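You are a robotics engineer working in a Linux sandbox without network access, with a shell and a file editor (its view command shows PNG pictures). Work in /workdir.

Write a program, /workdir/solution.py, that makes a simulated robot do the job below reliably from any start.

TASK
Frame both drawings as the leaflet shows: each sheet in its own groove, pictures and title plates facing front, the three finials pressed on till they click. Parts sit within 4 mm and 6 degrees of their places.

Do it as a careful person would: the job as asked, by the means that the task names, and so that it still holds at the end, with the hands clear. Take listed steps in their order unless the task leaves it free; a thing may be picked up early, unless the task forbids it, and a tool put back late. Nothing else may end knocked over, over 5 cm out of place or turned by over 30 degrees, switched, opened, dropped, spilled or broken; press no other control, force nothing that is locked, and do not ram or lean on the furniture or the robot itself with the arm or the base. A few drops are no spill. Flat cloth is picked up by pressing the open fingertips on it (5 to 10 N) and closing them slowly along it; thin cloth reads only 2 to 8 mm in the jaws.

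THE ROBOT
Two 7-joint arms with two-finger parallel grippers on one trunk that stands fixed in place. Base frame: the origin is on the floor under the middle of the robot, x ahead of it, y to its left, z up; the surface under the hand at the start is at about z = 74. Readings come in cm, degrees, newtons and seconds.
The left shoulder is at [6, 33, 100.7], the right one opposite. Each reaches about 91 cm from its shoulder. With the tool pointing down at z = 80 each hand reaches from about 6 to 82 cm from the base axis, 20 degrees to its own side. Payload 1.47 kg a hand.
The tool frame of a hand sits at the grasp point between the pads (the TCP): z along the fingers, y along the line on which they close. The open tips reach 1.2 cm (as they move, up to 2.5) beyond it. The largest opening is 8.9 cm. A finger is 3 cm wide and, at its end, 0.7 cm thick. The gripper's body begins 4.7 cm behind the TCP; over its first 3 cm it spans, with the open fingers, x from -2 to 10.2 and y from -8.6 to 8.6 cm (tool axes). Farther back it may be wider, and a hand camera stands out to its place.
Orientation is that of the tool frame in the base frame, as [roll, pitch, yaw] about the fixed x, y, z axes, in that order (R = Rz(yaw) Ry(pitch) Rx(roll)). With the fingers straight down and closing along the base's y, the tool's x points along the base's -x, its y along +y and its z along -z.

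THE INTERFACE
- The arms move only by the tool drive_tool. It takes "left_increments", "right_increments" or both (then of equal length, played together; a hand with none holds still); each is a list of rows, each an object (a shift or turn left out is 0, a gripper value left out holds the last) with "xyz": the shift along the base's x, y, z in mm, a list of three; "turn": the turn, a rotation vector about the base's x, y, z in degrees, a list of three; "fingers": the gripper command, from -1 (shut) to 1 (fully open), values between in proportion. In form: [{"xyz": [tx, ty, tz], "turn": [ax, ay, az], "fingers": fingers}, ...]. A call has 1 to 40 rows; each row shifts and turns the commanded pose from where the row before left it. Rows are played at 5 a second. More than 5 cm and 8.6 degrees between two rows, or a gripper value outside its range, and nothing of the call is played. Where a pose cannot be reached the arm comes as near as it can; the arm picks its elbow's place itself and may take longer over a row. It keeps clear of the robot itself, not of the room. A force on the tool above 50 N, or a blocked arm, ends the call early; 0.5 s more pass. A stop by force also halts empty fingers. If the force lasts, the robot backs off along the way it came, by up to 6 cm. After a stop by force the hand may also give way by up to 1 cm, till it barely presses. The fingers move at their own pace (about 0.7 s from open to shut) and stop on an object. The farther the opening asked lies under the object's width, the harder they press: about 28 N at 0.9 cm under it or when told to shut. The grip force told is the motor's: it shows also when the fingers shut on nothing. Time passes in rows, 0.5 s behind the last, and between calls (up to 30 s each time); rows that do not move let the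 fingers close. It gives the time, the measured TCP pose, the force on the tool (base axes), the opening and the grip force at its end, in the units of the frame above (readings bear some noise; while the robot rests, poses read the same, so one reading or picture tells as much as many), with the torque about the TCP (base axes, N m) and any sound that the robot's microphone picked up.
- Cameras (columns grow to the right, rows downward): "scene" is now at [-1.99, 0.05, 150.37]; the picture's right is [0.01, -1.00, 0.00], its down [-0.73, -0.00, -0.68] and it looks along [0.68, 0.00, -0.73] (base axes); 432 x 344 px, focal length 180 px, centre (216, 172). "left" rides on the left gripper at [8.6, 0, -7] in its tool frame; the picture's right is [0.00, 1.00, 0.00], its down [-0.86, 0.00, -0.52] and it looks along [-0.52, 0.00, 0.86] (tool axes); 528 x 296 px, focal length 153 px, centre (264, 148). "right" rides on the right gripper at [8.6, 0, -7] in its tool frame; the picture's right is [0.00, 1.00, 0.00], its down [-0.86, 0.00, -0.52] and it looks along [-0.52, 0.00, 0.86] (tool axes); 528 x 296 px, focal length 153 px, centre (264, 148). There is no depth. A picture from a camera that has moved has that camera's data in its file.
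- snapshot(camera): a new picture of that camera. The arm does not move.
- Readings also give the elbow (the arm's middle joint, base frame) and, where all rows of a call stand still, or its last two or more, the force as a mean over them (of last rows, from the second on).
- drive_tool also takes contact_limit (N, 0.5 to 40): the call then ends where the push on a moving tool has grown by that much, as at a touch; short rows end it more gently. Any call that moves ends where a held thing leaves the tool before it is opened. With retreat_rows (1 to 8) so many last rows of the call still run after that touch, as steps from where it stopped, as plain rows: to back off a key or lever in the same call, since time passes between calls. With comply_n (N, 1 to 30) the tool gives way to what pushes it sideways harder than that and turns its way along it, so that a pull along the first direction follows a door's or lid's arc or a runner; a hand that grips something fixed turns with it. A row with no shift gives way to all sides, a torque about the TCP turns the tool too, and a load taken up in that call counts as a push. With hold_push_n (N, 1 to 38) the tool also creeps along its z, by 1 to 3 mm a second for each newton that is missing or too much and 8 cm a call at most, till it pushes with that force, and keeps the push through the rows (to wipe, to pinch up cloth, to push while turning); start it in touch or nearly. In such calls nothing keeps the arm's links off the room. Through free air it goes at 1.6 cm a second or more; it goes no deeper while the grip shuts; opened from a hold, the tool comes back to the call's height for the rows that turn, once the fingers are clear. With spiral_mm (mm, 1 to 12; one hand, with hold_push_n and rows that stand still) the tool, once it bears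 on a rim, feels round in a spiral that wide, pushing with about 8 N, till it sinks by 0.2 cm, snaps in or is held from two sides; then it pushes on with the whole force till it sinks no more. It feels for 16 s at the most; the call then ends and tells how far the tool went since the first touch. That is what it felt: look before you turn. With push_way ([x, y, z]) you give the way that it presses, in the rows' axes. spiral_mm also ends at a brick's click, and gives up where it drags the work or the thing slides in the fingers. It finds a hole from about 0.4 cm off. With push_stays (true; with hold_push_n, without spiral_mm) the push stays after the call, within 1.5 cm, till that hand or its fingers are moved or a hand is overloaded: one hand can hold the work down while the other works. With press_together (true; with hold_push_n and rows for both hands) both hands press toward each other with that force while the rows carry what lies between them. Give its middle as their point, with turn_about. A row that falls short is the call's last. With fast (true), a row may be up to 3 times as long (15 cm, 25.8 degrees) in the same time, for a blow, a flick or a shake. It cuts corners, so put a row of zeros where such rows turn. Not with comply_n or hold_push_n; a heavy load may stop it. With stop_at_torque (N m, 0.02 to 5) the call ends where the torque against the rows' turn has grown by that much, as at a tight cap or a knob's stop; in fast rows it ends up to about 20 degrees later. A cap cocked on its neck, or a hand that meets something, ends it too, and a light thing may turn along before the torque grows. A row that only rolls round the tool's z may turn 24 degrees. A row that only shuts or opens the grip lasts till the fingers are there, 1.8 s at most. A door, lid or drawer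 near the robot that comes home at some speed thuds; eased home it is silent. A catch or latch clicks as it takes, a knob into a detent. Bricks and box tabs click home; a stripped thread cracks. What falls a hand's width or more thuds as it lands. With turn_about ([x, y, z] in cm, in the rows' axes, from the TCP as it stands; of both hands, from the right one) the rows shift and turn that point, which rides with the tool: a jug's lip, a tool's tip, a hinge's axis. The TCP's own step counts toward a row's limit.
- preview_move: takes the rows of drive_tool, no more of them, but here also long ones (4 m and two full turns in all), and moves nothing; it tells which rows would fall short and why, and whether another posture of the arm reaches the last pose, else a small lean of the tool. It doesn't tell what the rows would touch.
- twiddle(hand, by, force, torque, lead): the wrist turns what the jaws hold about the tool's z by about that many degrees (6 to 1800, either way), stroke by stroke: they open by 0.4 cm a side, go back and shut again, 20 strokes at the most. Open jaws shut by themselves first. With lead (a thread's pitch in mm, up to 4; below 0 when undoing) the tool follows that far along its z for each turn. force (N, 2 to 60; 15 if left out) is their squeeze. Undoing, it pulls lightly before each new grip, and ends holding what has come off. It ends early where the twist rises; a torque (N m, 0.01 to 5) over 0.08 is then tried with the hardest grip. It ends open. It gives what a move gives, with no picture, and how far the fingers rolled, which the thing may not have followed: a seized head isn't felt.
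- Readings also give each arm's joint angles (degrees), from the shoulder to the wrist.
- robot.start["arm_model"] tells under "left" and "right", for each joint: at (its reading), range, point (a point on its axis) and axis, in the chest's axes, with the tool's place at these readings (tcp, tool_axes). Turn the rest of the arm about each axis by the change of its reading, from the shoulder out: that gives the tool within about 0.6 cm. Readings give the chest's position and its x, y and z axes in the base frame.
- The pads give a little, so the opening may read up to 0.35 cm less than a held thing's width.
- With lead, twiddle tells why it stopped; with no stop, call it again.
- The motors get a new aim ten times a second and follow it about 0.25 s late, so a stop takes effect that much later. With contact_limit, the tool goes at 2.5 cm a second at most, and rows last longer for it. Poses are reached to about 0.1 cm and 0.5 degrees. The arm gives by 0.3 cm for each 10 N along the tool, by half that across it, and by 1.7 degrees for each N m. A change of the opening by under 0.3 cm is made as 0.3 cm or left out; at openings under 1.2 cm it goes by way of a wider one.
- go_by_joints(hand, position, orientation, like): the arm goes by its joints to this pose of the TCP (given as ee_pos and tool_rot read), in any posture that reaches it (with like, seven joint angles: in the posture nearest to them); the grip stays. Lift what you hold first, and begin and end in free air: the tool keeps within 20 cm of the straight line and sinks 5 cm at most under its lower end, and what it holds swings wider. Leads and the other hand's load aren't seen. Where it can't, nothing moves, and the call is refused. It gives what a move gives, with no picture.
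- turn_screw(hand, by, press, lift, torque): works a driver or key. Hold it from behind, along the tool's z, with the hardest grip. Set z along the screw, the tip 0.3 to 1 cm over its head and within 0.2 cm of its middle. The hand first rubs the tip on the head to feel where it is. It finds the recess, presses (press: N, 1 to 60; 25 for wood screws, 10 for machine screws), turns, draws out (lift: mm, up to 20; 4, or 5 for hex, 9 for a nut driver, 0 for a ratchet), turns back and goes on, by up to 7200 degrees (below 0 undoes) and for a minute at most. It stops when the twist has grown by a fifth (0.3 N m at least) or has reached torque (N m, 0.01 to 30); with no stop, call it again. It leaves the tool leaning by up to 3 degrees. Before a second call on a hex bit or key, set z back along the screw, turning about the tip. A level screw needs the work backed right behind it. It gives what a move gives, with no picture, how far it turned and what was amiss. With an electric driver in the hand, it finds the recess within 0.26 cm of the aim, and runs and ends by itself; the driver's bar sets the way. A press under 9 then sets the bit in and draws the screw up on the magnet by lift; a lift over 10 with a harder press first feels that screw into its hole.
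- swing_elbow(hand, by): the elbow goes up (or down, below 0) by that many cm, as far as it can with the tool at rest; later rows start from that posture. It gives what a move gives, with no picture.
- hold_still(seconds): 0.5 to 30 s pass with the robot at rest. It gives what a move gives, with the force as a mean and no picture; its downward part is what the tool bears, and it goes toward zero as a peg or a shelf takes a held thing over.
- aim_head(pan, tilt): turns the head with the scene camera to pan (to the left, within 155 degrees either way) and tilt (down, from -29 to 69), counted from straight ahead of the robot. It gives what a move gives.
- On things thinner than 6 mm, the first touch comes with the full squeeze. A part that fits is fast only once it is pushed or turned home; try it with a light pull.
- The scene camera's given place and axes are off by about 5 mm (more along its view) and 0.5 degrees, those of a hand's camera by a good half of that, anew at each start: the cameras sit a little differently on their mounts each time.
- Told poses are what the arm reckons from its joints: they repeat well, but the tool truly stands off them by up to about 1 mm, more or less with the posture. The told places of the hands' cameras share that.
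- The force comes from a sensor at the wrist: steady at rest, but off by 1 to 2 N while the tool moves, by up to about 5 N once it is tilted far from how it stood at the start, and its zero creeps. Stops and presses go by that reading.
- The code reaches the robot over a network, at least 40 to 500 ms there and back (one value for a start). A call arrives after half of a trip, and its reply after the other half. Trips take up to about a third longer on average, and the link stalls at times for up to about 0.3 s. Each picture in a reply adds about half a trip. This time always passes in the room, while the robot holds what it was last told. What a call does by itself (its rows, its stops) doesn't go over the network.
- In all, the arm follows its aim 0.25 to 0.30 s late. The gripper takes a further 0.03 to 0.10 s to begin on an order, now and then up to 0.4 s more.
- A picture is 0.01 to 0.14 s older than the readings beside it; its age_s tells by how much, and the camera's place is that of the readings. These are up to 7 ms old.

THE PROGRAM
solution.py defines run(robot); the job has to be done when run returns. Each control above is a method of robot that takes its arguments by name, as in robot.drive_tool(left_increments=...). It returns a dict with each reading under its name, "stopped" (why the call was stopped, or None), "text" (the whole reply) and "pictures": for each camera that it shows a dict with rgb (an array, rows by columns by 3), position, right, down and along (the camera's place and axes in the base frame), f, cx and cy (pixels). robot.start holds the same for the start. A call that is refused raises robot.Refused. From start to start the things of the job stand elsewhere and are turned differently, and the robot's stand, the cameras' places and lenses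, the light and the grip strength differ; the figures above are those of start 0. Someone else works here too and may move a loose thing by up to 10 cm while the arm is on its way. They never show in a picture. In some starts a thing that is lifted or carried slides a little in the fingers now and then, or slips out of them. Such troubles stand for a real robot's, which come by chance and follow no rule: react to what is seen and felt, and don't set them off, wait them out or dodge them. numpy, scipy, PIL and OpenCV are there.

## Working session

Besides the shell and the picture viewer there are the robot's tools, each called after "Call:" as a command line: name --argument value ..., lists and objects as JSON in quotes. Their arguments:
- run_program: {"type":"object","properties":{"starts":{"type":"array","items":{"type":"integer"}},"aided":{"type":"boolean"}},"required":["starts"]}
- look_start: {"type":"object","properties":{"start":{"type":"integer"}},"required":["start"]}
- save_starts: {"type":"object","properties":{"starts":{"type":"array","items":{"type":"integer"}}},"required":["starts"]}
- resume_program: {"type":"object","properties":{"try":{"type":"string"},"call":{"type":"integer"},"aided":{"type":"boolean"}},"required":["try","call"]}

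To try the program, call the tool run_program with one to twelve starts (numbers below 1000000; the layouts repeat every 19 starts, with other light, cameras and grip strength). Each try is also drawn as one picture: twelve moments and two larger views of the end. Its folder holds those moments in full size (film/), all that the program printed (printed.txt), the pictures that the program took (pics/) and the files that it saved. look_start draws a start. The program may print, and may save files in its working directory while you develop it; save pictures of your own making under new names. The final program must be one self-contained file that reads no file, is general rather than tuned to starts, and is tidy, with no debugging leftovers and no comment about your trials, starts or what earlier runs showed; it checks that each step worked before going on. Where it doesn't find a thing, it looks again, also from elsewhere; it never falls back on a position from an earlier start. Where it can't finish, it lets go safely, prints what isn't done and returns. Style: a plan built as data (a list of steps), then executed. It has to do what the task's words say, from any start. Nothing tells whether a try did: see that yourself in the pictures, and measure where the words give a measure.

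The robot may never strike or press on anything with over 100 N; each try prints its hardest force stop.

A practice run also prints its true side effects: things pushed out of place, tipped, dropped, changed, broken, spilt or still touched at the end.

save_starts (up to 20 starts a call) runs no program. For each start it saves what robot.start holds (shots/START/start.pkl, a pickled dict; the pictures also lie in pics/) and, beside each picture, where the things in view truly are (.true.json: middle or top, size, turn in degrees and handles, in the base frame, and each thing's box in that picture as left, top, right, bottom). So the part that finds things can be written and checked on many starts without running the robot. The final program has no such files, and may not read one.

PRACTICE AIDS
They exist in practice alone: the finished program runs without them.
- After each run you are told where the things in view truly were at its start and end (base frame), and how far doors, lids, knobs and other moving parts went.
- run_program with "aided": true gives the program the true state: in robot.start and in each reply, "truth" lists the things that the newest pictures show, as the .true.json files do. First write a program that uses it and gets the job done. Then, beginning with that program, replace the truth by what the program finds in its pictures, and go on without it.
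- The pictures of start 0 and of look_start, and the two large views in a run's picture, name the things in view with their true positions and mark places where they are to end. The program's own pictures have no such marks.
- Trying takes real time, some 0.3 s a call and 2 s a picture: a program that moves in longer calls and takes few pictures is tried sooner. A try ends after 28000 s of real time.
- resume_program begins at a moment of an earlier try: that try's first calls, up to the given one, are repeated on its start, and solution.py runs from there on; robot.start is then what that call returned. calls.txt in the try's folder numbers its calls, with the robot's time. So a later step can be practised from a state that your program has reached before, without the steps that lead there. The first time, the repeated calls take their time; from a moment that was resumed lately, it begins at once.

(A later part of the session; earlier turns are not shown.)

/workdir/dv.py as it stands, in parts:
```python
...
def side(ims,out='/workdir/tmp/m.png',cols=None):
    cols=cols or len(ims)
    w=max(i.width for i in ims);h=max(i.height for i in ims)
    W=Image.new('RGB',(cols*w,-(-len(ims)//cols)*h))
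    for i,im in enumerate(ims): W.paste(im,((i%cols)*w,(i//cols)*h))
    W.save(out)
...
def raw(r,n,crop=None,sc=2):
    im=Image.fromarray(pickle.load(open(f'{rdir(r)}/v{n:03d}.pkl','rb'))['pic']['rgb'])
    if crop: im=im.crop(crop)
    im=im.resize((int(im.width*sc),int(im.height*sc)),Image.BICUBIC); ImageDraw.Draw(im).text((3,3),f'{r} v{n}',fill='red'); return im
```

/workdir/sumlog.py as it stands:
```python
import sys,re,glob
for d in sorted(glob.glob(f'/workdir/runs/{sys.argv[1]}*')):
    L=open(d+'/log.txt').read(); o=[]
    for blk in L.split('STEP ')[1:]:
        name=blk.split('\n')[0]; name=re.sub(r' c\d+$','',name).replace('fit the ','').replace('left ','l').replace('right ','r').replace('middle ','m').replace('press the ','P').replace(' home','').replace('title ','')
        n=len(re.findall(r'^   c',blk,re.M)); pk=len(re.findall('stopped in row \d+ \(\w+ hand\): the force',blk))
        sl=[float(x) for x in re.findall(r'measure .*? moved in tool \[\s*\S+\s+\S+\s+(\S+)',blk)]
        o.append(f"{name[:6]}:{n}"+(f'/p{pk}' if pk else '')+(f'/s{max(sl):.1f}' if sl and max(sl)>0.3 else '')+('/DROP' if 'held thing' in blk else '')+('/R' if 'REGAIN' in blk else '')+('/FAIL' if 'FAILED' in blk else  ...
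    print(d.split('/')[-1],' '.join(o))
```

Call:
run_program --starts '[39,54,55,40,41,42,43,44,45,46]' --aided true

```text
start 39: the program ran to its end; ended at 849 s after 497 calls; force stops 0; side effects: none; picture: runs/036_start39/film.png
truly, at the start (base frame, cm): frame plinth middle [64.6, -6.8, 75.2], turned -65.0 degrees; end post middle [64.0, 19.0, 82.9], turned -90.0 degrees; middle post middle [64.0, 13.2, 82.9], turned -90.0 degrees; end post middle [64.0, -33.0, 82.9], turned 90.0 degrees; glazing pane middle [60.5, 29.0, 81.1], turned -90.0 degrees; window mount middle [55.8, 29.0, 81.2], turned -90.0 degrees; pot study middle [51.5, 29.0, 81.1], turned -90.0 degrees; backing board middle [65.0, 29.0, 81.1], turned -90.0 degrees; gold title plate middle [51.5, 19.0, 76.4], turned -90.0 degrees; glazing pane middle [60.5, -43.0, 81.1], turned -90.0 degrees; window mount middle [55.8, -43.0, 81.2], turned -90.0 degrees; leaf study middle [51.5, -43.0, 81.1], turned -90.0 degrees; backing board middle [65.0, -43.0, 81.1], turned -90.0 degrees; silver title plate middle [51.5, -33.0, 76.4], turned -90.0 degrees; top rail middle [62.0, -27.1, 77.2], turned 0.0 degrees; finial middle [57.0, 19.0, 77.3], turned -90.0 degrees
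truly, at the end (base frame, cm): frame plinth middle [52.1, -7.2, 75.2], turned -87.0 degrees; end post middle [52.8, 5.1, 83.5], turned -87.0 degrees; middle post middle [53.5, -7.1, 83.5], turned -87.0 degrees; end post middle [54.2, -19.3, 83.5], turned 93.0 degrees; glazing pane middle [52.2, -1.1, 83.2], turned -86.0 degrees; window mount middle [52.8, -1.0, 83.2], turned -86.0 degrees; pot study middle [53.5, -1.1, 83.2], turned -86.0 degrees; gold title plate middle [48.6, -1.3, 76.8], turned -87.0 degrees; glazing pane middle [52.9, -13.2, 83.2], turned -86.0 degrees; window mount middle [53.5, -13.2, 83.2], turned -86.0 degrees; leaf study middle [54.2, -13.2, 83.2], turned -86.0 degrees; silver title plate middle [49.4, -13.4, 76.8], turned -87.0 degrees; top rail middle [53.6, -7.1, 90.6], turned -87.0 degrees; finial middle [52.8, 5.1, 92.7], turned -147.0 degrees; finial middle [54.2, -19.3, 92.7], turned -86.0 degrees; blue drape middle [61.4, 51.4, 75.8], its own corners [[58.1, 52.7, 74.1], [51.6, 45.3, 75.9], [67.4, 50.2, 74.1], [63.4, 59.7, 74.1]], 28% lying open
fit the right title plate: the right title plate does not go in
The frame is built.
calls 497 views 112 cpu 40

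start 54: the program ran to its end; ended at 1133 s after 530 calls; force stops 0; side effects: none; picture: runs/036_start54/film.png
truly, at the start (base frame, cm): frame plinth middle [58.6, -7.4, 75.2], turned -145.0 degrees; end post middle [64.1, 20.7, 82.9], turned -89.0 degrees; middle post middle [64.2, 14.9, 82.9], turned -89.0 degrees; end post middle [64.0, -33.0, 82.9], turned 90.0 degrees; glazing pane middle [60.5, 30.6, 81.1], turned -89.0 degrees; window mount middle [55.8, 30.5, 81.2], turned -89.0 degrees; pot study middle [51.5, 30.5, 81.1], turned -89.0 degrees; backing board middle [65.0, 30.7, 81.1], turned -89.0 degrees; gold title plate middle [51.6, 20.5, 76.4], turned -89.0 degrees; glazing pane middle [60.5, -43.0, 81.1], turned -90.0 degrees; window mount middle [55.8, -43.0, 81.2], turned -90.0 degrees; leaf study middle [51.5, -43.0, 81.1], turned -90.0 degrees; backing board middle [65.0, -43.0, 81.1], turned -90.0 degrees; silver title plate middle [51.5, -33.0, 76.4], turned -90.0 degrees; top rail middle [62.0, -27.1, 77.2], turned 0.0 degrees; finial middle [58.7, 22.8, 76.7], turned 40.0 degrees
truly, at the end (base frame, cm): frame plinth middle [52.0, -6.3, 75.2], turned -91.0 degrees; end post middle [53.6, 5.9, 83.5], turned -91.0 degrees; middle post middle [53.4, -6.3, 83.5], turned -91.0 degrees; end post middle [53.2, -18.5, 83.5], turned 90.0 degrees; glazing pane middle [52.6, -0.2, 83.2], turned -91.0 degrees; window mount middle [53.2, -0.2, 83.2], turned -91.0 degrees; pot study middle [53.8, -0.2, 83.2], turned -91.0 degrees; backing board middle [54.4, -0.2, 83.2], turned -91.0 degrees; gold title plate middle [49.0, -0.2, 76.8], turned -91.0 degrees; glazing pane middle [52.4, -12.5, 83.2], turned -91.0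 degrees; window mount middle [53.0, -12.5, 83.2], turned -91.0 degrees; leaf study middle [53.6, -12.5, 83.2], turned -91.0 degrees; backing board middle [54.2, -12.5, 83.2], turned -91.0 degrees; silver title plate middle [48.7, -12.4, 76.8], turned -91.0 degrees; top rail middle [53.5, -6.3, 90.6], turned -91.0 degrees; finial middle [53.6, 5.9, 92.7], turned -65.0 degrees
set the plinth ready: the plinth is not where it was
fit the left backing: the left hand lost what it held
The frame is built.
calls 530 views 137 cpu 302

start 55: the program ran to its end; ended at 766 s after 445 calls; force stops 0; side effects: none; picture: runs/036_start55/film.png
truly, at the start (base frame, cm): frame plinth middle [67.4, -5.2, 75.2], turned 44.0 degrees; end post middle [69.0, 19.0, 82.9], turned -90.0 degrees; middle post middle [69.0, 13.2, 82.9], turned -90.0 degrees; end post middle [68.9, -33.1, 82.9], turned 92.0 degrees; glazing pane middle [65.5, 29.0, 81.1], turned -90.0 degrees; window mount middle [60.8, 29.0, 81.2], turned -90.0 degrees; pot study middle [56.5, 29.0, 81.1], turned -90.0 degrees; backing board middle [70.0, 29.0, 81.1], turned -90.0 degrees; gold title plate middle [56.5, 19.0, 76.4], turned -90.0 degrees; glazing pane middle [65.7, -43.1, 81.1], turned -88.0 degrees; window mount middle [61.0, -43.3, 81.2], turned -88.0 degrees; leaf study middle [56.7, -43.4, 81.1], turned -88.0 degrees; backing board middle [70.2, -43.0, 81.1], turned -88.0 degrees; silver title plate middle [56.4, -33.4, 76.4], turned -88.0 degrees; top rail middle [66.7, -27.2, 77.2], turned 2.0 degrees; finial middle [62.0, 19.0, 77.3], turned -90.0 degrees
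truly, at the end (base frame, cm): frame plinth middle [55.0, -7.0, 75.2], turned -86.0 degrees; end post middle [55.5, 5.2, 83.5], turned -86.0 degrees; middle post middle [56.4, -6.9, 83.5], turned -87.0 degrees; end post middle [57.3, -19.1, 83.5], turned 94.0 degrees; glazing pane middle [55.1, -0.9, 83.2], turned -86.0 degrees; window mount middle [55.7, -0.9, 83.2], turned -86.0 degrees; pot study middle [56.3, -0.9, 83.2], turned -86.0 degrees; gold title plate middle [51.5, -1.2, 76.8], turned -86.0 degrees; glazing pane middle [55.9, -13.2, 83.2], turned -86.0 degrees; window mount middle [56.5, -13.0, 83.2], turned -86.0 degrees; leaf study middle [57.1, -13.0, 83.2], turned -86.0 degrees; silver title plate middle [52.3, -13.4, 76.8], turned -86.0 degrees; top rail middle [56.5, -6.9, 90.6], turned -86.0 degrees; finial middle [55.5, 5.2, 92.7], turned -131.0 degrees; finial middle [56.4, -6.9, 92.7], turned 89.0 degrees; finial middle [57.3, -19.1, 92.7], turned 106.0 degrees
The frame is built.
calls 445 views 113 cpu 92

start 40: the program ran to its end; ended at 727 s after 419 calls; force stops 0; side effects: none; picture: runs/036_start40/film.png
truly, at the start (base frame, cm): frame plinth middle [57.7, -1.2, 75.2], turned -174.0 degrees; end post middle [64.0, 29.0, 82.9], turned -90.0 degrees; middle post middle [64.0, 23.2, 82.9], turned -90.0 degrees; end post middle [64.0, -23.0, 82.9], turned 90.0 degrees; glazing pane middle [60.5, 39.0, 81.1], turned -90.0 degrees; window mount middle [55.8, 39.0, 81.2], turned -90.0 degrees; pot study middle [51.5, 39.0, 81.1], turned -90.0 degrees; backing board middle [65.0, 39.0, 81.1], turned -90.0 degrees; gold title plate middle [51.5, 29.0, 76.4], turned -90.0 degrees; glazing pane middle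 [60.5, -33.0, 81.1], turned -90.0 degrees; window mount middle [55.8, -33.0, 81.2], turned -90.0 degrees; leaf study middle [51.5, -33.0, 81.1], turned -90.0 degrees; backing board middle [65.0, -33.0, 81.1], turned -90.0 degrees; silver title plate middle [51.5, -23.0, 76.4], turned -90.0 degrees; top rail middle [62.0, -17.1, 77.2], turned 0.0 degrees; finial middle [57.0, 29.0, 77.3], turned -90.0 degrees
truly, at the end (base frame, cm): frame plinth middle [52.1, 3.2, 75.2], turned -93.0 degrees; end post middle [54.2, 15.2, 83.5], turned -93.0 degrees; middle post middle [53.4, 3.1, 83.5], turned -93.0 degrees; end post middle [52.8, -9.1, 83.5], turned 87.0 degrees; glazing pane middle [52.9, 9.2, 83.2], turned -93.0 degrees; window mount middle [53.5, 9.2, 83.2], turned -93.0 degrees; pot study middle [54.1, 9.1, 83.2], turned -93.0 degrees; backing board middle [54.8, 9.2, 83.2], turned -93.0 degrees; gold title plate middle [49.3, 9.4, 76.8], turned -93.0 degrees; glazing pane middle [52.2, -2.9, 83.2], turned -93.0 degrees; window mount middle [52.8, -3.0, 83.2], turned -93.0 degrees; leaf study middle [53.4, -3.0, 83.2], turned -93.0 degrees; backing board middle [54.0, -3.1, 83.2], turned -93.0 degrees; silver title plate middle [48.6, -2.7, 76.8], turned -93.0 degrees; top rail middle [53.5, 3.1, 90.6], turned -93.0 degrees; finial middle [54.2, 15.2, 92.7], turned -93.0 degrees
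set the plinth ready: the plinth is not where it was
The frame is built.
calls 419 views 109 cpu 34

start 41: the program ran to its end; ended at 1041 s after 487 calls; force stops 0; side effects: none; picture: runs/036_start41/film.png
truly, at the start (base frame, cm): frame plinth middle [63.2, 10.7, 75.2], turned 164.0 degrees; end post middle [68.3, 35.9, 82.9], turned -91.0 degrees; middle post middle [68.2, 30.1, 82.9], turned -91.0 degrees; end post middle [72.7, -30.2, 76.9], turned 133.0 degrees; glazing pane middle [65.0, 46.0, 81.1], turned -91.0 degrees; window mount middle [60.4, 46.1, 81.2], turned -91.0 degrees; pot study middle [56.0, 46.2, 81.1], turned -91.0 degrees; backing board middle [69.5, 45.9, 81.1], turned -91.0 degrees; gold title plate middle [55.8, 36.2, 76.4], turned -91.0 degrees; glazing pane middle [65.5, -28.0, 81.1], turned -90.0 degrees; window mount middle [60.8, -28.0, 81.2], turned -90.0 degrees; leaf study middle [56.5, -28.0, 81.1], turned -90.0 degrees; backing board middle [69.7, -28.0, 81.1], turned -90.0 degrees; silver title plate middle [56.5, -18.0, 76.4], turned -90.0 degrees; top rail middle [67.0, -12.1, 77.2], turned 0.0 degrees; finial middle [61.3, 36.1, 77.3], turned -91.0 degrees
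truly, at the end (base frame, cm): frame plinth middle [54.0, 8.7, 75.2], turned -93.0 degrees; end post middle [56.1, 20.8, 83.5], turned -94.0 degrees; middle post middle [55.4, 8.7, 83.5], turned -94.0 degrees; end post middle [54.7, -3.5, 83.5], turned 88.0 degrees; glazing pane middle [54.9, 14.8, 83.2], turned -93.0 degrees; window mount middle [55.5, 14.8, 83.2], turned -93.0 degrees; pot study middle [56.1, 14.7, 83.2], turned -93.0 degrees; gold title plate middle [51.2, 15.0, 76.8], turned -93.0 degrees; glazing pane middle [54.1, 2.6, 83.2], turned -94.0 degrees; window mount middle [54.7, 2.6, 83.2], turned -93.0 degrees; leaf study middle [55.4, 2.5, 83.2], turned -94.0 degrees; silver title plate middle [50.5, 2.8, 76.8], turned -93.0 degrees; top rail middle [55.4, 8.7, 90.6], turned -93.0 degrees; finial middle [54.7, -3.5, 92.7], turned 113.0 degrees
set the plinth ready: the plinth could not be gripped
set the plinth ready: the plinth could not be gripped
set the plinth ready: the plinth is not where it was
The frame is built.
calls 487 views 125 cpu 126

start 42: the program ran to its end; ended at 1122 s after 505 calls; force stops 0; side effects: none; picture: runs/036_start42/film.png
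truly, at the start (base frame, cm): frame plinth middle [63.1, 2.8, 75.2], turned -90.0 degrees; end post middle [73.2, 57.2, 75.8], turned -98.0 degrees; middle post middle [69.0, 23.2, 82.9], turned -90.0 degrees; end post middle [68.7, -23.3, 82.9], turned 89.0 degrees; glazing pane middle [65.5, 39.0, 81.1], turned -90.0 degrees; window mount middle [60.8, 39.0, 81.2], turned -90.0 degrees; pot study middle [56.5, 39.0, 81.1], turned -90.0 degrees; backing board middle [70.0, 39.0, 81.1], turned -90.0 degrees; gold title plate middle [56.5, 29.0, 76.4], turned -90.0 degrees; glazing pane middle [65.1, -33.3, 81.1], turned -91.0 degrees; window mount middle [60.4, -33.3, 81.2], turned -91.0 degrees; leaf study middle [56.1, -33.2, 81.1], turned -91.0 degrees; backing board middle [69.6, -33.4, 81.1], turned -91.0 degrees; silver title plate middle [56.2, -23.2, 76.4], turned -91.0 degrees; top rail middle [66.7, -17.4, 77.2], turned -1.0 degrees; finial middle [62.0, 29.0, 77.3], turned -90.0 degrees
truly, at the end (base frame, cm): frame plinth middle [54.2, 2.8, 75.2], turned -90.0 degrees; end post middle [55.5, 15.0, 83.5], turned -90.0 degrees; middle post middle [55.5, 2.8, 83.5], turned -90.0 degrees; end post middle [55.6, -9.4, 83.5], turned 91.0 degrees; glazing pane middle [54.6, 8.8, 83.2], turned -90.0 degrees; window mount middle [55.2, 8.8, 83.2], turned -90.0 degrees; pot study middle [55.8, 8.9, 83.2], turned -90.0 degrees; gold title plate middle [51.0, 8.9, 76.8], turned -90.0 degrees; glazing pane middle [54.6, -3.4, 83.2], turned -90.0 degrees; window mount middle [55.2, -3.4, 83.2], turned -90.0 degrees; leaf study middle [55.9, -3.4, 83.2], turned -90.0 degrees; silver title plate middle [51.0, -3.4, 76.8], turned -90.0 degrees; top rail middle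 [55.6, 2.8, 90.6], turned -90.0 degrees; finial middle [55.5, 15.0, 92.7], turned -172.0 degrees; finial middle [55.5, 2.8, 92.7], turned 26.0 degrees; finial middle [55.6, -9.4, 92.7], turned -53.0 degrees
fit the left mount: the left hand lost what it held
fit the left finial: the left hand lost what it held
fit the left finial: the left finial cannot be taken as it lies
The frame is built.
calls 505 views 137 cpu 207

start 43: the program ran to its end; ended at 755 s after 419 calls; force stops 0; side effects: none; picture: runs/036_start43/film.png
truly, at the start (base frame, cm): frame plinth middle [57.9, 0.1, 75.2], turned 167.0 degrees; end post middle [64.0, 24.0, 82.9], turned -90.0 degrees; middle post middle [64.0, 18.2, 82.9], turned -90.0 degrees; end post middle [62.8, -28.6, 82.9], turned 94.0 degrees; glazing pane middle [60.5, 34.0, 81.1], turned -90.0 degrees; window mount middle [55.8, 34.0, 81.2], turned -90.0 degrees; pot study middle [51.5, 34.0, 81.1], turned -90.0 degrees; backing board middle [65.0, 34.0, 81.1], turned -90.0 degrees; gold title plate middle [51.5, 24.0, 76.4], turned -90.0 degrees; glazing pane middle [60.1, -38.8, 81.1], turned -86.0 degrees; window mount middle [55.5, -39.2, 81.2], turned -86.0 degrees; leaf study middle [51.2, -39.5, 81.1], turned -86.0 degrees; backing board middle [64.6, -38.5, 81.1], turned -86.0 degrees; silver title plate middle [50.4, -29.6, 76.4], turned -86.0 degrees; top rail middle [60.4, -22.9, 77.2], turned 4.0 degrees; finial middle [57.0, 24.0, 77.3], turned -90.0 degrees
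truly, at the end (base frame, cm): frame plinth middle [51.3, -2.7, 75.2], turned -91.0 degrees; end post middle [52.9, 9.5, 83.5], turned -91.0 degrees; middle post middle [52.8, -2.6, 83.5], turned -91.0 degrees; end post middle [52.6, -14.8, 83.5], turned 89.0 degrees; glazing pane middle [51.9, 3.4, 83.2], turned -91.0 degrees; window mount middle [52.6, 3.4, 83.2], turned -91.0 degrees; pot study middle [53.2, 3.4, 83.2], turned -91.0 degrees; gold title plate middle [48.4, 3.5, 76.8], turned -91.0 degrees; glazing pane middle [51.8, -8.7, 83.2], turned -91.0 degrees; window mount middle [52.3, -8.8, 83.2], turned -91.0 degrees; leaf study middle [53.0, -8.8, 83.2], turned -91.0 degrees; silver title plate middle [48.1, -8.8, 76.8], turned -91.0 degrees; top rail middle [52.8, -2.7, 90.6], turned -91.0 degrees; finial middle [52.9, 9.5, 92.7], turned -121.0 degrees; finial middle [52.8, -2.6, 92.7], turned -91.0 degrees; finial middle [52.6, -14.8, 92.7], turned -76.0 degrees
set the plinth ready: the plinth is not where it was
fit the right title plate: the right hand finds no way to [ 49. -30.  83.]
The frame is built.
calls 419 views 110 cpu 53

start 44: the program ran to its end; ended at 827 s after 443 calls; force stops 0; side effects: none; picture: runs/036_start44/film.png
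truly, at the start (base frame, cm): frame plinth middle [65.2, 1.5, 75.2], turned -150.0 degrees; end post middle [69.0, 29.0, 82.9], turned -90.0 degrees; middle post middle [69.0, 23.2, 82.9], turned -90.0 degrees; end post middle [69.0, -23.0, 82.9], turned 90.0 degrees; glazing pane middle [65.5, 39.0, 81.1], turned -90.0 degrees; window mount middle [60.8, 39.0, 81.2], turned -90.0 degrees; pot study middle [56.5, 39.0, 81.1], turned -90.0 degrees; backing board middle [70.0, 39.0, 81.1], turned -90.0 degrees; gold title plate middle [56.5, 29.0, 76.4], turned -90.0 degrees; glazing pane middle [65.5, -33.0, 81.1], turned -90.0 degrees; window mount middle [60.8, -33.0, 81.2], turned -90.0 degrees; leaf study middle [56.5, -33.0, 81.1], turned -90.0 degrees; backing board middle [70.0, -33.0, 81.1], turned -90.0 degrees; silver title plate middle [56.5, -23.0, 76.4], turned -90.0 degrees; top rail middle [67.0, -17.1, 77.2], turned 0.0 degrees; finial middle [60.1, 28.1, 76.7], turned 89.0 degrees
truly, at the end (base frame, cm): frame plinth middle [53.9, 3.3, 75.2], turned -95.0 degrees; end post middle [56.5, 15.3, 83.5], turned -95.0 degrees; middle post middle [55.4, 3.1, 83.5], turned -96.0 degrees; end post middle [54.2, -9.0, 83.5], turned 84.0 degrees; glazing pane middle [55.0, 9.2, 83.2], turned -95.0 degrees; window mount middle [55.6, 9.2, 83.2], turned -95.0 degrees; pot study middle [56.2, 9.2, 83.2], turned -95.0 degrees; gold title plate middle [51.4, 9.7, 76.8], turned -96.0 degrees; glazing pane middle [53.8, -2.8, 83.2], turned -96.0 degrees; window mount middle [54.5, -2.9, 83.2], turned -95.0 degrees; leaf study middle [55.1, -2.9, 83.2], turned -95.0 degrees; silver title plate middle [50.3, -2.6, 76.8], turned -95.0 degrees; top rail middle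 [55.3, 3.1, 90.6], turned 85.0 degrees; finial middle [56.5, 15.3, 92.7], turned 64.0 degrees; finial middle [55.4, 3.1, 92.7], turned -97.0 degrees; finial middle [54.2, -9.0, 92.7], turned -97.0 degrees
set the plinth ready: the plinth could not be gripped
fit the top rail: the right hand lost what it held
fit the top rail: the plinth is not where it was
The frame is built.
calls 443 views 120 cpu 50

start 45: the program ran to its end; ended at 299 s after 108 calls; force stops 0; side effects: none; picture: runs/036_start45/film.png
truly, at the start (base frame, cm): frame plinth middle [57.2, -3.0, 75.2], turned -26.0 degrees; end post middle [64.0, 24.0, 82.9], turned -90.0 degrees; middle post middle [64.0, 18.2, 82.9], turned -90.0 degrees; end post middle [63.3, -31.7, 82.9], turned 87.0 degrees; glazing pane middle [60.5, 34.0, 81.1], turned -90.0 degrees; window mount middle [55.8, 34.0, 81.2], turned -90.0 degrees; pot study middle [51.5, 34.0, 81.1], turned -90.0 degrees; backing board middle [65.0, 34.0, 81.1], turned -90.0 degrees; gold title plate middle [51.5, 24.0, 76.4], turned -90.0 degrees; glazing pane middle [59.2, -41.5, 81.1], turned -93.0 degrees; window mount middle [54.6, -41.2, 81.2], turned -93.0 degrees; leaf study middle [50.3, -41.0, 81.1], turned -93.0 degrees; backing board middle [63.7, -41.7, 81.1], turned -93.0 degrees; silver title plate middle [50.8, -31.0, 76.4], turned -93.0 degrees; top rail middle [61.6, -25.7, 77.2], turned -3.0 degrees; finial middle [57.0, 24.0, 77.3], turned -90.0 degrees
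truly, at the end (base frame, cm): frame plinth middle [51.1, -3.7, 75.2], turned -88.0 degrees; end post middle [52.0, 8.6, 83.5], turned -87.0 degrees; middle post middle [58.3, -2.8, 76.8], turned -178.0 degrees; end post middle [53.1, -15.9, 83.5], turned 93.0 degrees; glazing pane middle [60.5, 34.0, 81.1], turned -90.0 degrees; window mount middle [55.8, 34.0, 81.2], turned -90.0 degrees; pot study middle [51.5, 34.0, 81.1], turned -90.0 degrees; backing board middle [65.0, 34.0, 81.1], turned -90.0 degrees; gold title plate middle [51.5, 24.0, 76.4], turned -90.0 degrees; glazing pane middle [59.2, -41.5, 81.1], turned -93.0 degrees; window mount middle [54.6, -41.2, 81.2], turned -93.0 degrees; leaf study middle [50.3, -41.0, 81.1], turned -93.0 degrees; backing board middle [63.7, -41.7, 81.1], turned -93.0 degrees; silver title plate middle [50.8, -31.0, 76.4], turned -93.0 degrees; top rail middle [61.6, -25.7, 77.2], turned -3.0 degrees; finial middle [57.0, 24.0, 77.3], turned -90.0 degrees
fit the middle post: the left hand lost what it held
fit the middle post: the middle post cannot be taken as it lies
fit the middle post: the middle post cannot be taken as it lies
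fit the middle post: the middle post cannot be taken as it lies
Not done: fit the middle post; fit the left backing; fit the right backing; fit the left drawing; fit the right drawing; fit the left mount; fit the right mount; fit the left pane; fit the right pane; fit the top rail; fit the right finial; fit the left finial; fit the middle finial; fit the left title plate; fit the right title plate; take the hands clear
calls 108 views 37 cpu 187

start 46: the program ran to its end; ended at 2309 s after 907 calls; force stops 0; side effects: none; picture: runs/036_start46/film.png
truly, at the start (base frame, cm): frame plinth middle [68.9, -17.1, 75.2], turned -3.0 degrees; end post middle [74.0, 19.0, 82.9], turned -90.0 degrees; middle post middle [74.0, 13.2, 82.9], turned -90.0 degrees; end post middle [74.0, -33.0, 82.9], turned 90.0 degrees; glazing pane middle [70.5, 29.0, 81.1], turned -90.0 degrees; window mount middle [65.8, 29.0, 81.2], turned -90.0 degrees; pot study middle [61.5, 29.0, 81.1], turned -90.0 degrees; backing board middle [75.0, 29.0, 81.1], turned -90.0 degrees; gold title plate middle [61.5, 19.0, 76.4], turned -90.0 degrees; glazing pane middle [70.5, -43.0, 81.1], turned -90.0 degrees; window mount middle [65.8, -43.0, 81.2], turned -90.0 degrees; leaf study middle [61.5, -43.0, 81.1], turned -90.0 degrees; backing board middle [75.0, -43.0, 81.1], turned -90.0 degrees; silver title plate middle [61.5, -33.0, 76.4], turned -90.0 degrees; top rail middle [72.0, -27.1, 77.2], turned 0.0 degrees; finial middle [67.0, 19.0, 77.3], turned -90.0 degrees
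truly, at the end (base frame, cm): frame plinth middle [54.0, -7.0, 75.2], turned -89.0 degrees; end post middle [55.2, 5.2, 83.5], turned -89.0 degrees; middle post middle [55.5, -6.9, 83.5], turned -89.0 degrees; end post middle [55.7, -19.1, 83.5], turned 91.0 degrees; glazing pane middle [54.4, -0.8, 83.2], turned -89.0 degrees; window mount middle [55.0, -0.8, 83.2], turned -89.0 degrees; pot study middle [55.7, -0.8, 83.2], turned -89.0 degrees; backing board middle [56.3, -0.8, 83.2], turned -89.0 degrees; gold title plate middle [50.8, -0.9, 76.8], turned -90.0 degrees; glazing pane middle [54.6, -13.1, 83.2], turned -89.0 degrees; window mount middle [55.2, -13.1, 83.2], turned -89.0 degrees; leaf study middle [55.9, -13.0, 83.2], turned -89.0 degrees; silver title plate middle [51.1, -36.6, 75.4], turned 178.0 degrees; top rail middle [55.5, -7.0, 90.6], turned -89.0 degrees; finial middle [55.2, 5.2, 92.7], turned -135.0 degrees
fit the right title plate: the right hand lost what it held
fit the right title plate: the right title plate is not to be found
fit the right title plate: the right title plate is not to be found
fit the right title plate: the right title plate is not to be found
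fit the right title plate: the right title plate is not to be found
fit the right title plate: the right title plate is not to be found
fit the right title plate: the right title plate is not to be found
fit the right title plate: the right title plate is not to be found
fit the right title plate: the right title plate is not to be found
fit the right title plate: the right title plate is not to be found
fit the right title plate: the right title plate is not to be found
fit the right title plate: the right title plate is not to be found
Not done: fit the right title plate; take the hands clear
calls 907 views 342 cpu 684
```

View /workdir/runs/036_start45/film.png

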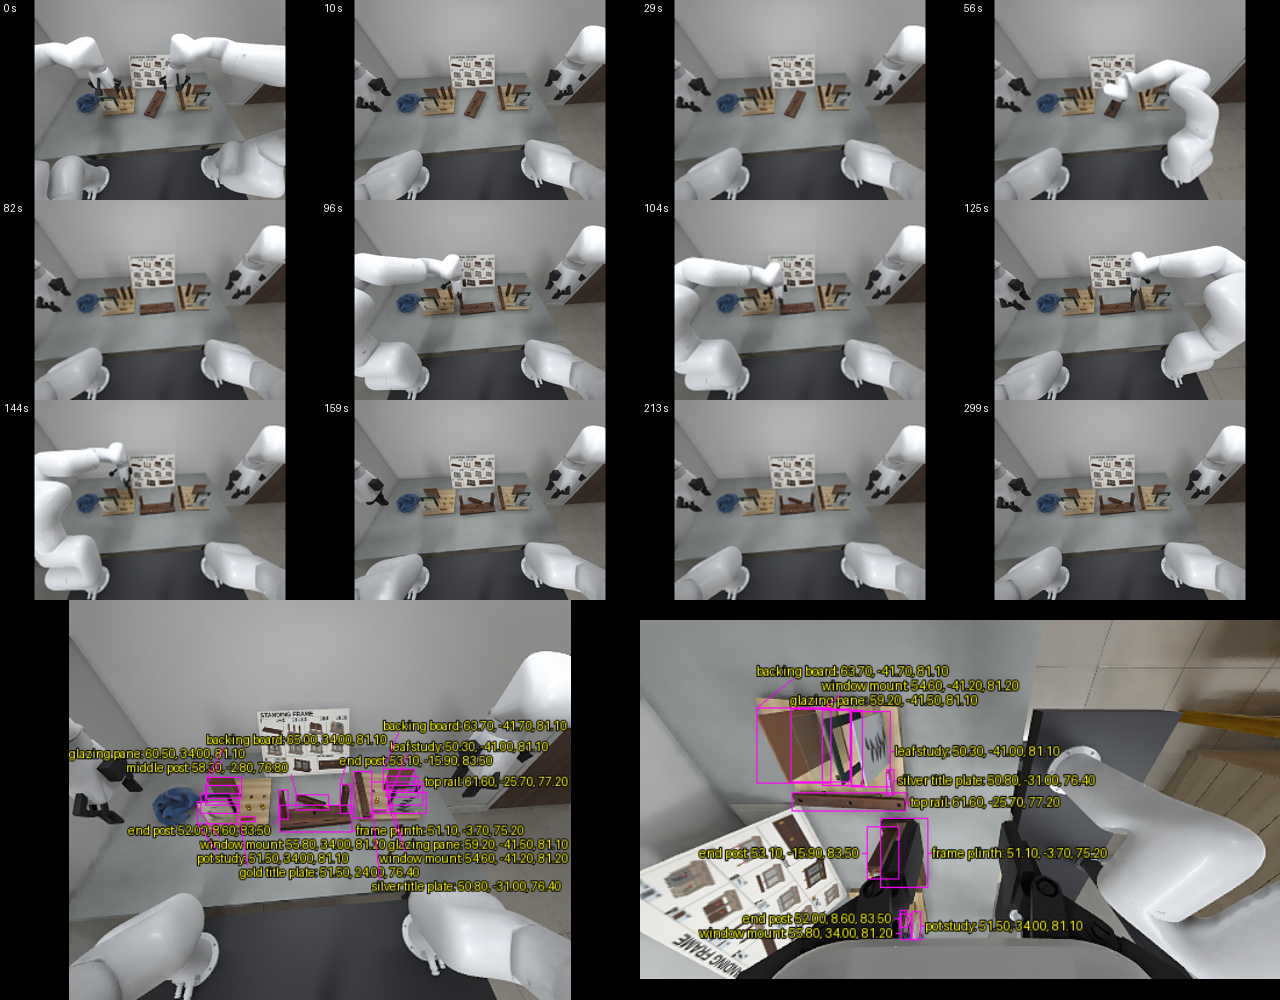

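```bash
cd /workdir && python3 sumlog.py 036 2>/dev/null | cut -c1-420; grep -n "STEP fit the middle post" -A45 runs/036_start45/log.txt | cut -c1-170 | head -60
```

```text
036_start39 find t:23 set th:10 lpost:22/p1 rpost:21/p1 mpost:21/p1 lbacki:20/p1 rbacki:21/p1 ldrawi:21 rdrawi:21 lmount:22 rmount:22 lpane:21 rpane:21 top ra:19 rfinia:28/p2 lfinia:29/p2 mfinia:28/p2 lplate:17 rplate:108/p8/R take t:2
036_start40 find t:23 set th:20/DROP/R lpost:20/p1 rpost:22/p1 mpost:24/p2 lbacki:23/p2 rbacki:21/p1 ldrawi:21/s0.5 rdrawi:21 lmount:22 rmount:21 lpane:24/p1 rpane:22 top ra:19 rfinia:26/p2 lfinia:26/p2 mfinia:26/p2 lplate:19 rplate:17 take t:2
036_start41 find t:23 set th:52/p3/DROP/R lpost:20/p1 rpost:42/p2 mpost:21/p1 lbacki:20/p1 rbacki:22/p1 ldrawi:21 rdrawi:21 lmount:21 rmount:21 lpane:21 rpane:22 top ra:19 rfinia:47/p3 lfinia:27/p2 mfinia:26/p2 lplate:20 rplate:19 take t:2
036_start42 find t:23 set th:9 lpost:42/p3 rpost:21/p1 mpost:21/p1 lbacki:20/p1 rbacki:21/p1/s0.6 ldrawi:21 rdrawi:22 lmount:41/s0.5/DROP/R rmount:21 lpane:22 rpane:21 top ra:19 rfinia:28/p2 lfinia:22/DROP/R/FAIL mfinia:46/p3 lfinia:47/p2 lplate:17/p1 rplate:19 take t:2
036_start43 find t:23 set th:22/R lpost:21/p1 rpost:21/p1 mpost:21/p1 lbacki:20/p1 rbacki:21/p1 ldrawi:22 rdrawi:21 lmount:21 rmount:22 lpane:21 rpane:21 top ra:19 rfinia:27/p2 lfinia:27/p2 mfinia:27/p2 lplate:19 rplate:21/R take t:2
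036_start44 find t:23 set th:17/R lpost:20/p1 rpost:22/p1 mpost:21/p1 lbacki:20/p1 rbacki:21/p1 ldrawi:21 rdrawi:24/p1 lmount:21/s1.9 rmount:22 lpane:22 rpane:21 top ra:44/s0.3/DROP/R rfinia:28/p2 lfinia:31/p2 mfinia:26/p2 lplate:18 rplate:19 take t:2
036_start45 find t:23 set th:9 lpost:22/p1 rpost:21/p1 mpost:22/DROP/R/FAIL mpost:6/FAIL mpost:5/FAIL
036_start46 find t:25 set th:11 lpost:22/p1 rpost:21/p1 mpost:21/p1 lbacki:20/p1 rbacki:25/p2 ldrawi:22 rdrawi:21 lmount:21 rmount:22 lpane:21 rpane:24/p1 top ra:19 rfinia:27/p2 lfinia:27/p2 mfinia:27/p2 lplate:29/p5 rplate:135/R/FAIL rplate:179/R/FAIL rplate:188/R/FAIL
036_start54 find t:23 set th:20/DROP/R lpost:21/p1 rpost:21/p1 mpost:21/p1 lbacki:27/s2.5/DROP/R rbacki:22/p1 ldrawi:21 rdrawi:21 lmount:22 rmount:21 lpane:21 rpane:22 top ra:19 rfinia:28/p2 lfinia:52/p3 mfinia:108/p7 lplate:19 rplate:19 take t:2
036_start55 find t:23 set th:11 lpost:21/p1 rpost:21/p1 mpost:21/p1 lbacki:20/p1 rbacki:21/p1 ldrawi:21 rdrawi:21 lmount:22 rmount:22 lpane:21 rpane:21 top ra:19 rfinia:45/p3 lfinia:28/p2 mfinia:32/p1 lplate:29/p4 rplate:24/p1 take t:2
130:STEP fit the middle post c75
131- choose_carry left cost 5.0 hold 0 w 3.0 cam 90 lean 0 -> 93 0 False [1.0s]
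132-   c76 t140.4 drive r n11 [34.01, -42.06, 109.99] F [0.0, 0.0, 0.4] op 5.24  
133-   c77 t143.8 drive l n14 [63.99, 18.19, 94.53] F [-0.2, 0.0, -0.4] op 5.24  
134-   c78 view 26 left
135- anchor left rack share 0.74 len 220 at [62.04 27.89 75.79] -0.2  [0.1s]
136- presence middle post 0.88 [0.0s]
137-   c79 t145.3 drive l n3 [63.99, 18.19, 93.37] F [0.1, 0.0, -0.1] op 5.2  
138-   c80 t148.4 drive l n12 [63.98, 18.09, 87.44] F [0.0, -0.2, 0.2] op 5.2  
139-   c81 t149.6 drive l n1 [63.99, 18.1, 87.47] F [0.1, -0.2, 0.2] op 3.0  
140-   c82 t150.9 drive l n3 [63.98, 18.06, 89.55] F [0.2, -0.2, -0.3] op 3.0  
141-   c83 t153.2 drive l n10 [53.27, -2.24, 93.54] F [0.2, -0.2, -0.3] op 0.0 stopped in row 8 (left hand): the held thing  
142- !insert: the left hand lost what it held
143- REGAIN
144-   c84 t156.8 drive l n15 [33.99, 42.0, 110.02] F [0.2, -0.2, -0.4] op 0.0  
145-   c85 view 27 scene
146- find_stand left rack True [62.04 27.89 75.79] -0.2 [0.9s]
147- find_stand right rack True [ 61.16 -35.61  75.91] -3.3 [0.8s]
148- find_stand plinth True [51.15 -3.7  76.42] -87.4 [0.2s]
149-   c86 view 28 scene
150-   c87 t163.3 drive l n15 [46.26, -2.33, 100.04] F [0.1, 0.3, -0.4] op 8.88  
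151-   c88 view 29 left
152-   c89 t165.8 drive l n9 [43.32, -2.79, 100.09] F [0.0, 0.0, -0.2] op 8.88  
153-   c90 view 30 left
154-   c91 t168.4 drive l n9 [43.75, -6.25, 100.09] F [0.1, 0.0, 0.0] op 8.88  
155-   c92 view 31 left
156- best_way_round middle post 0.85 [58.38 -3.   76.62] up [-0.91 -0.37  0.18] [0.2s]
157- hunt middle post 0.85 [58.38 -3.   76.62] up [-0.91 -0.37  0.18] [3.9s]
158-   c93 t174.9 drive l n9 [61.25, 1.97, 87.44] F [0.0, -0.1, 0.0] op 8.88  
159-   c94 view 32 left
160-   c95 t178.8 drive l n15 [60.78, -4.41, 88.54] F [0.1, 0.0, -0.5] op 8.88  
161-   c96 view 33 left
162- best_way_round middle post 0.64 [58.31 -2.91 76.61] up [-0.47  0.86  0.2 ] [0.1s]
163- best_way_round middle post 0.70 [58.59 -2.66 77.04] up [-0.9   0.39  0.18] [0.1s]
164- hunt middle post 0.70 [58.59 -2.66 77.04] up [-0.9   0.39  0.18] [2.2s]
165- inspect middle post True err [0.29 0.14 0.24] yaw 118.0 tilt 79 [2.6s]
166- choose_carry False [56.4s]
167-   c97 t213.1 drive l n17 [34.11, 41.96, 110.05] F [0.1, 0.0, -0.1] op 8.88  
168-FAILED fit the middle post
169:STEP fit the middle post c97
170-   c98 t217.3 drive l n17 [61.51, 2.3, 87.87] F [0.0, -0.2, -0.1] op 8.88  
171-   c99 view 34 left
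172-   c100 t221.2 drive l n15 [61.01, -4.08, 89.02] F [0.2, 0.2, -0.1] op 8.88  
173-   c101 view 35 left
174- best_way_round middle post 0.72 [58.35 -2.99 76.68] up [-0.88  0.45  0.15] [0.1s]
175- inspect middle post True err [ 0.05 -0.19 -0.12] yaw 125.4 tilt 79 [0.5s]
176- choose_carry False [57.4s]
177-   c102 t255.4 drive l n17 [34.01, 42.02, 110.06] F [0.0, -0.2, 0.0] op 8.88  
178-   c103 t256.7 go_by l n0 [33.99, 42.01, 110.01] F [0.1, -0.1, 0.0] op 8.88  
179-FAILED fit the middle post
180:STEP fit the middle post c103
181-   c104 t260.9 drive l n17 [61.16, 1.98, 87.48] F [0.2, -0.2, 0.5] op 8.88  
182-   c105 view 36 left
183-   c106 t264.8 drive l n15 [60.66, -4.41, 88.57] F [0.2, -0.2, 0.3] op 8.88  
184-   c107 view 37 left
185- best_way_round middle post 0.72 [58.39 -3.06 76.66] up [-0.93  0.35  0.15] [0.1s]
186- best_way_round middle post 0.72 [58.39 -3.05 76.67] up [-0.93  0.34  0.15] [0.1s]
187- hunt middle post 0.72 [58.39 -3.05 76.67] up [-0.93  0.34  0.15] [2.3s]
188- inspect middle post True err [ 0.09 -0.25 -0.13] yaw 120.1 tilt 79 [2.8s]
189- choose_carry False [52.9s]
```

```bash
cd /workdir && cat dv.py | head -70; grep -n "STEP fit the right title plate" -A75 runs/036_start46/log.txt | cut -c1-150 | grep -v "view\|find_stand" | head -60
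```

```text
# offline development helpers
import glob,pickle,json,sys,time
src=''.join(open(f).read() for f in sorted(glob.glob('/workdir/src/[a-z]_*.py')))
exec(compile(src,'all','exec'),globals())
from PIL import Image, ImageDraw
np.set_printoptions(precision=2,suppress=True,linewidth=200)
def rundir(s): return f'/workdir/runs/{"013" if s<10 else "014"}_start{s}'
def toolpose(last,side): return pose(last[side+'_ee_pos'],Rotation.from_euler('xyz',last[side+'_tool_rot'],degrees=True).as_matrix())
def loadview(f,cam):
    o=pickle.load(open(f,'rb')); last=o['last']
    scr=[Placed(gripper(last[s+'_opening']),toolpose(last,s)) for s in('left','right')]
    v=View(cam,o['pic'],scr); v.last=last; v.truth=o['truth']; v.file=f
    return v
def overlay(v,things,others=(),crop=None,sc=3,col='lime',at=None,label=None):
    l,t,r,b=crop or (0,0,*v.size)
    im=Image.fromarray(v.rgb.astype(np.uint8)).crop((l,t,r,b)).resize((int((r-l)*sc),int((b-t)*sc)),Image.BICUBIC); D=ImageDraw.Draw(im)
    for th in things:
        p=v.probe([th],[x for x in things if x is not th]+list(others),2)
        if p is None: continue
        for px,n,ln in zip(p.pixels,p.normals,p.lengths):
            d=n[::-1]*(-1,1)*ln*2.2; a=(px-d-(l,t))*sc; e=(px+d-(l,t))*sc
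            D.line([*a,*e],fill=col)
    if label: D.text((3,3),label,fill='red')
    return im
def side(ims,out='/workdir/tmp/m.png',cols=None):
    cols=cols or len(ims)
    w=max(i.width for i in ims);h=max(i.height for i in ims)
    W=Image.new('RGB',(cols*w,-(-len(ims)//cols)*h))
    for i,im in enumerate(ims): W.paste(im,((i%cols)*w,(i//cols)*h))
    W.save(out)
def truths(s):
    T={}
    for f in glob.glob(rundir(s)+'/*.pkl'):
        for t in pickle.load(open(f,'rb'))['truth']: T[(t['name'],tuple(t['centre']))]=t
    return list(T.values())
def true_rack(T,sign):
    t=[t for t in T if ('pot s' if sign>0 else 'leaf s') in t['name']][0]; b=[t for t in T if 'backing' in t['name'] and t['centre'][1]*sign>0][0]
    R=spin(Z,t['yaw']+90); return pose(np.array(t['centre'][:2]+[75.8])-apply(R,[-10.5,6*sign,0]),R[:3,:3])
def true_plinth(T):
    t=[t for t in T if 'plinth' in t['name']][0]; return pose(t['centre'][:2]+[76.4])@spin(Z,t['yaw'])
def restore(sh,st):
    B={b.name:b for b in [sh.plinth,*sh.racks.values(),*sh.parts.values()]}; B.update(sh.hands); B['rail']=B['top rail']
    for n,(pl,car,ls,*gr) in st['bodies'].items():
        B[n].gripped,B[n].doubt=(gr+[None,None])[:2]; B[n].place=pl; B[n].carrier=B.get(car); B[n].last_seen=ls
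    for n,(o,w) in st['cams'].items(): sh.cameras[n].offset=o; sh.cameras[n].white=w
    for n,p in st.get('pics',{}).items(): B[n].picture=p
    sh.cloth=[Placed(TUFT,p) for p in st.get('cloth',[])]
    for n,a in st['aims'].items(): sh.hands[n].aim=a
def rdir(r): return glob.glob(f'/workdir/runs/{r}')[0] if '_' in str(r) else glob.glob(f'/workdir/runs/{int(r):03d}_*')[0]
def replay(r,n,state=None):
    """shop as it was when view n was taken, and that view"""
    d=rdir(r); o=pickle.load(open(f'{d}/v{n:03d}.pkl','rb'))
    class Rb:
        start=pickle.load(open(f'{d}/start.pkl','rb'))
        class Refused(Exception): pass
        def snapshot(self,camera): return {'pictures':{camera:o['pic']}}
    sh=Shop(Rb()); sh.link.last=dict(o['last']); restore(sh,o['state']); v=sh.look(o['cam']); v.truth=o['truth']; v.n=n
    if state is not None: restore(sh,pickle.load(open(f'{d}/state_c{state}.pkl','rb')))
    return sh,v
def setpose(sh,h,g,q=None):
    q=h.rest if q is None else q
    l=sh.link.last; l[h.side+'_ee_pos']=g[:3,3]; l[h.side+'_tool_rot']=Rotation.from_matrix(g[:3,:3]).as_euler('xyz',degrees=True); l[h.side+'_joint angles']=q; h.aim=g
def parked(sh):
    for h in sh.hands.values(): setpose(sh,h,h.park)
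def raw(r,n,crop=None,sc=2):
    im=Image.fromarray(pickle.load(open(f'{rdir(r)}/v{n:03d}.pkl','rb'))['pic']['rgb'])
    if crop: im=im.crop(crop)
    im=im.resize((int(im.width*sc),int(im.height*sc)),Image.BICUBIC); ImageDraw.Draw(im).text((3,3),f'{r} v{n}',fill='red'); return im
634:STEP fit the right title plate c405
635- choose_carry right cost 30.5 hold 3 w 5.6 cam 180 lean 16 -> -179 16 False [6.1s]
636-   c406 t666.5 drive l n39 [34.0, 42.32, 109.97] F [-0.3, 0.2, -0.1] op 7.01  
637-   c407 t667.8 go_by l n0 [33.99, 42.04, 110.0] F [0.0, 0.2, 0.1] op 7.01  
638-   c408 t676.7 drive r n39 [60.68, -32.84, 82.55] F [-0.1, -0.7, -0.1] op 7.01  
640- anchor right rack share 0.70 len 208 at [ 72.14 -37.07  75.82] -0.2  [0.1s]
641- presence right title plate 0.67 [0.0s]
642-   c410 t678.4 drive r n3 [60.8, -32.96, 81.37] F [0.2, -0.6, -0.5] op 7.01  
643-   c411 t680.3 drive r n6 [60.71, -33.0, 78.6] F [-0.1, -0.6, -0.2] op 7.01  
644-   c412 t682.1 drive r n1 [60.67, -32.99, 78.57] F [-0.1, -0.7, -0.3] op 5.59  
645-   c413 t683.4 drive r n3 [60.64, -33.02, 80.56] F [0.2, -0.9, -0.6] op 5.59  
646-   c414 t688.0 drive r n38 [50.33, -36.54, 94.6] F [0.0, -0.1, -0.4] op 0.0 stopped in row 16 (right hand): the held thin thud
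647- !insert: the right hand lost what it held
648- REGAIN
649-   c415 t693.3 drive r n23 [33.95, -42.0, 109.92] F [-0.1, -0.5, -0.3] op 0.0  
655-   c418 t699.2 drive r n15 [42.96, -37.25, 99.94] F [0.3, -0.5, -0.5] op 8.88  
657-   c420 t701.9 drive r n9 [39.99, -36.75, 99.97] F [-0.2, -0.6, -0.2] op 8.88  
659-   c422 t704.6 drive r n9 [40.42, -33.26, 99.93] F [0.0, -1.1, -0.4] op 8.88  
661- best_way_round right title plate 0.41 [ 57.99 -23.2   76.44] up [ 0. -1. -0.] [0.1s]
662- hunt right title plate 0.41 [ 57.99 -23.2   76.44] up [ 0. -1. -0.] [3.9s]
663-   c424 t711.5 drive r n10 [57.86, -25.76, 83.96] F [-0.1, -1.0, -0.3] op 8.88  
665-   c426 t715.5 drive r n15 [63.2, -23.2, 86.77] F [0.0, -0.7, -0.4] op 8.88  
667- best_way_round right title plate 0.41 [ 57.75 -22.86  75.97] up [-0. -1. -0.] [0.1s]
668- best_way_round right title plate 0.38 [ 68.97 -23.19  75.97] up [0.   0.99 0.11] [0.1s]
669- hunt right title plate 0.41 [ 68.99 -23.19  75.96] up [0. 1. 0.] [2.2s]
670-   c428 t723.4 drive r n23 [59.24, -25.48, 87.7] F [0.3, -0.7, -0.6] op 8.88  
672- best_way_round right title plate 0.39 [ 58.09 -23.04  76.43] up [-0. -1. -0.] [0.1s]
673- best_way_round right title plate 0.43 [ 56.79 -35.34  75.99] up [-0.   1.   0.1] [0.1s]
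674- hunt right title plate 0.47 [ 56.79 -35.19  75.98] up [-0.  1.  0.] [2.8s]
675-   c430 t732.1 drive r n14 [34.11, -41.95, 109.93] F [0.0, -0.9, -0.1] op 8.88  
676-   c431 t736.5 go_by r n0 [34.05, -41.99, 109.97] F [0.1, -0.5, 0.0] op 8.88  
677-   c432 t740.2 drive r n11 [50.23, -27.7, 90.32] F [0.2, -0.6, -0.6] op 8.88  
679- best_way_round right title plate 0.39 [ 57.95 -23.03  76.43] up [-0. -1. -0.] [0.2s]
680- best_way_round right title plate 0.43 [ 61.58 -23.15  75.97] up [-0.  1. -0.] [0.1s]
681- hunt right title plate 0.43 [ 61.6  -23.2   75.93] up [ 0.  1. -0.] [3.6s]
682-   c434 t747.8 drive r n15 [59.24, -25.46, 84.07] F [0.0, -0.5, -0.4] op 8.88  
684- best_way_round right title plate 0.37 [ 57.75 -23.02  76.42] up [-0. -1.  0.] [0.2s]
685- best_way_round right title plate 0.40 [ 61.61 -23.18  75.77] up [-0.01  1.   -0.02] [0.1s]
686- hunt right title plate 0.40 [ 61.61 -23.18  75.77] up [-0.01  1.   -0.02] [4.2s]
687- inspect right title plate False err [ 6.89 13.4   1.04] yaw -3.6 tilt 0 [15.1s]
688-   c436 t755.9 drive r n14 [38.02, -28.05, 100.01] F [0.3, -0.5, -0.7] op 8.88  
690-   c438 t759.8 drive r n15 [35.49, -24.07, 100.02] F [0.4, -0.6, -0.7] op 8.88  
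692-   c440 t763.9 drive r n15 [60.98, -28.09, 100.09] F [0.1, -0.6, -0.4] op 8.88  
694-   c442 t767.8 drive r n15 [58.47, -24.1, 100.07] F [0.0, -0.6, -0.4] op 8.88  
696- best_way_round right title plate 0.50 [ 61.12 -23.1   75.95] up [-0.02  0.99  0.11] [0.2s]
697- hunt right title plate 0.54 [ 61.13 -23.13  75.96] up [-0.  1.  0.] [7.0s]
698-   c444 t777.3 drive r n8 [61.06, -25.68, 83.63] F [0.2, -0.6, -0.3] op 8.88  
700-   c446 t781.3 drive r n15 [63.57, -23.15, 83.63] F [0.4, -0.4, -0.3] op 8.88  
702- best_way_round right title plate 0.40 [ 61.49 -23.12  76.  ] up [ 0.03 -0.99 -0.1 ] [0.0s]
703- best_way_round right title plate 0.46 [ 56.4  -34.14  74.15] up [0. 1. 0.] [0.1s]
704- hunt right title plate 0.46 [ 56.4  -34.14  74.15] up [0. 1. 0.] [2.2s]
705-   c448 t788.9 drive r n16 [33.93, -41.94, 110.06] F [0.4, -0.6, -0.1] op 8.88  
706-   c449 t790.7 go_by r n0 [34.02, -42.07, 110.06] F [0.2, -0.6, -0.3] op 8.88  
707-   c450 t797.0 drive r n27 [61.16, -26.19, 83.39] F [0.2, -0.5, 0.1] op 8.88  
709- best_way_round right title plate 0.38 [ 61.48 -23.17  76.12] up [ 0.03 -0.98 -0.17] [0.1s]
--
861:STEP fit the right title plate c540
863-   c542 t1077.6 drive r n15 [43.1, -37.12, 100.06] F [1.1, -0.5, -0.4] op 8.88  
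865-   c544 t1080.3 drive r n9 [40.07, -36.65, 100.06] F [1.0, -0.6, -0.3] op 8.88  
867-   c546 t1083.0 drive r n9 [40.57, -33.2, 100.08] F [0.9, -0.5, -0.4] op 8.88  
```

```bash
cd /workdir && grep -n "STEP fit the right title plate" -A32 runs/036_start46/log.txt | grep view | head -8; cat > t/c1.py <<'E'
exec(open('/workdir/dv.py').read())
import re
L=open('/workdir/runs/036_start46/log.txt').read().split('STEP fit the right title plate')[1]
ns=[int(x) for x in re.findall(r'view (\d+) right',L)][:5]
side([raw('036_start46',n,sc=1.3) for n in ns[:4]],cols=2)
E
./py t/c1.py
```

```text
639-   c409 view 103 right
650-   c416 view 104 scene
654-   c417 view 105 scene
656-   c419 view 106 right
658-   c421 view 107 right
660-   c423 view 108 right
664-   c425 view 109 right
666-   c427 view 110 right
```

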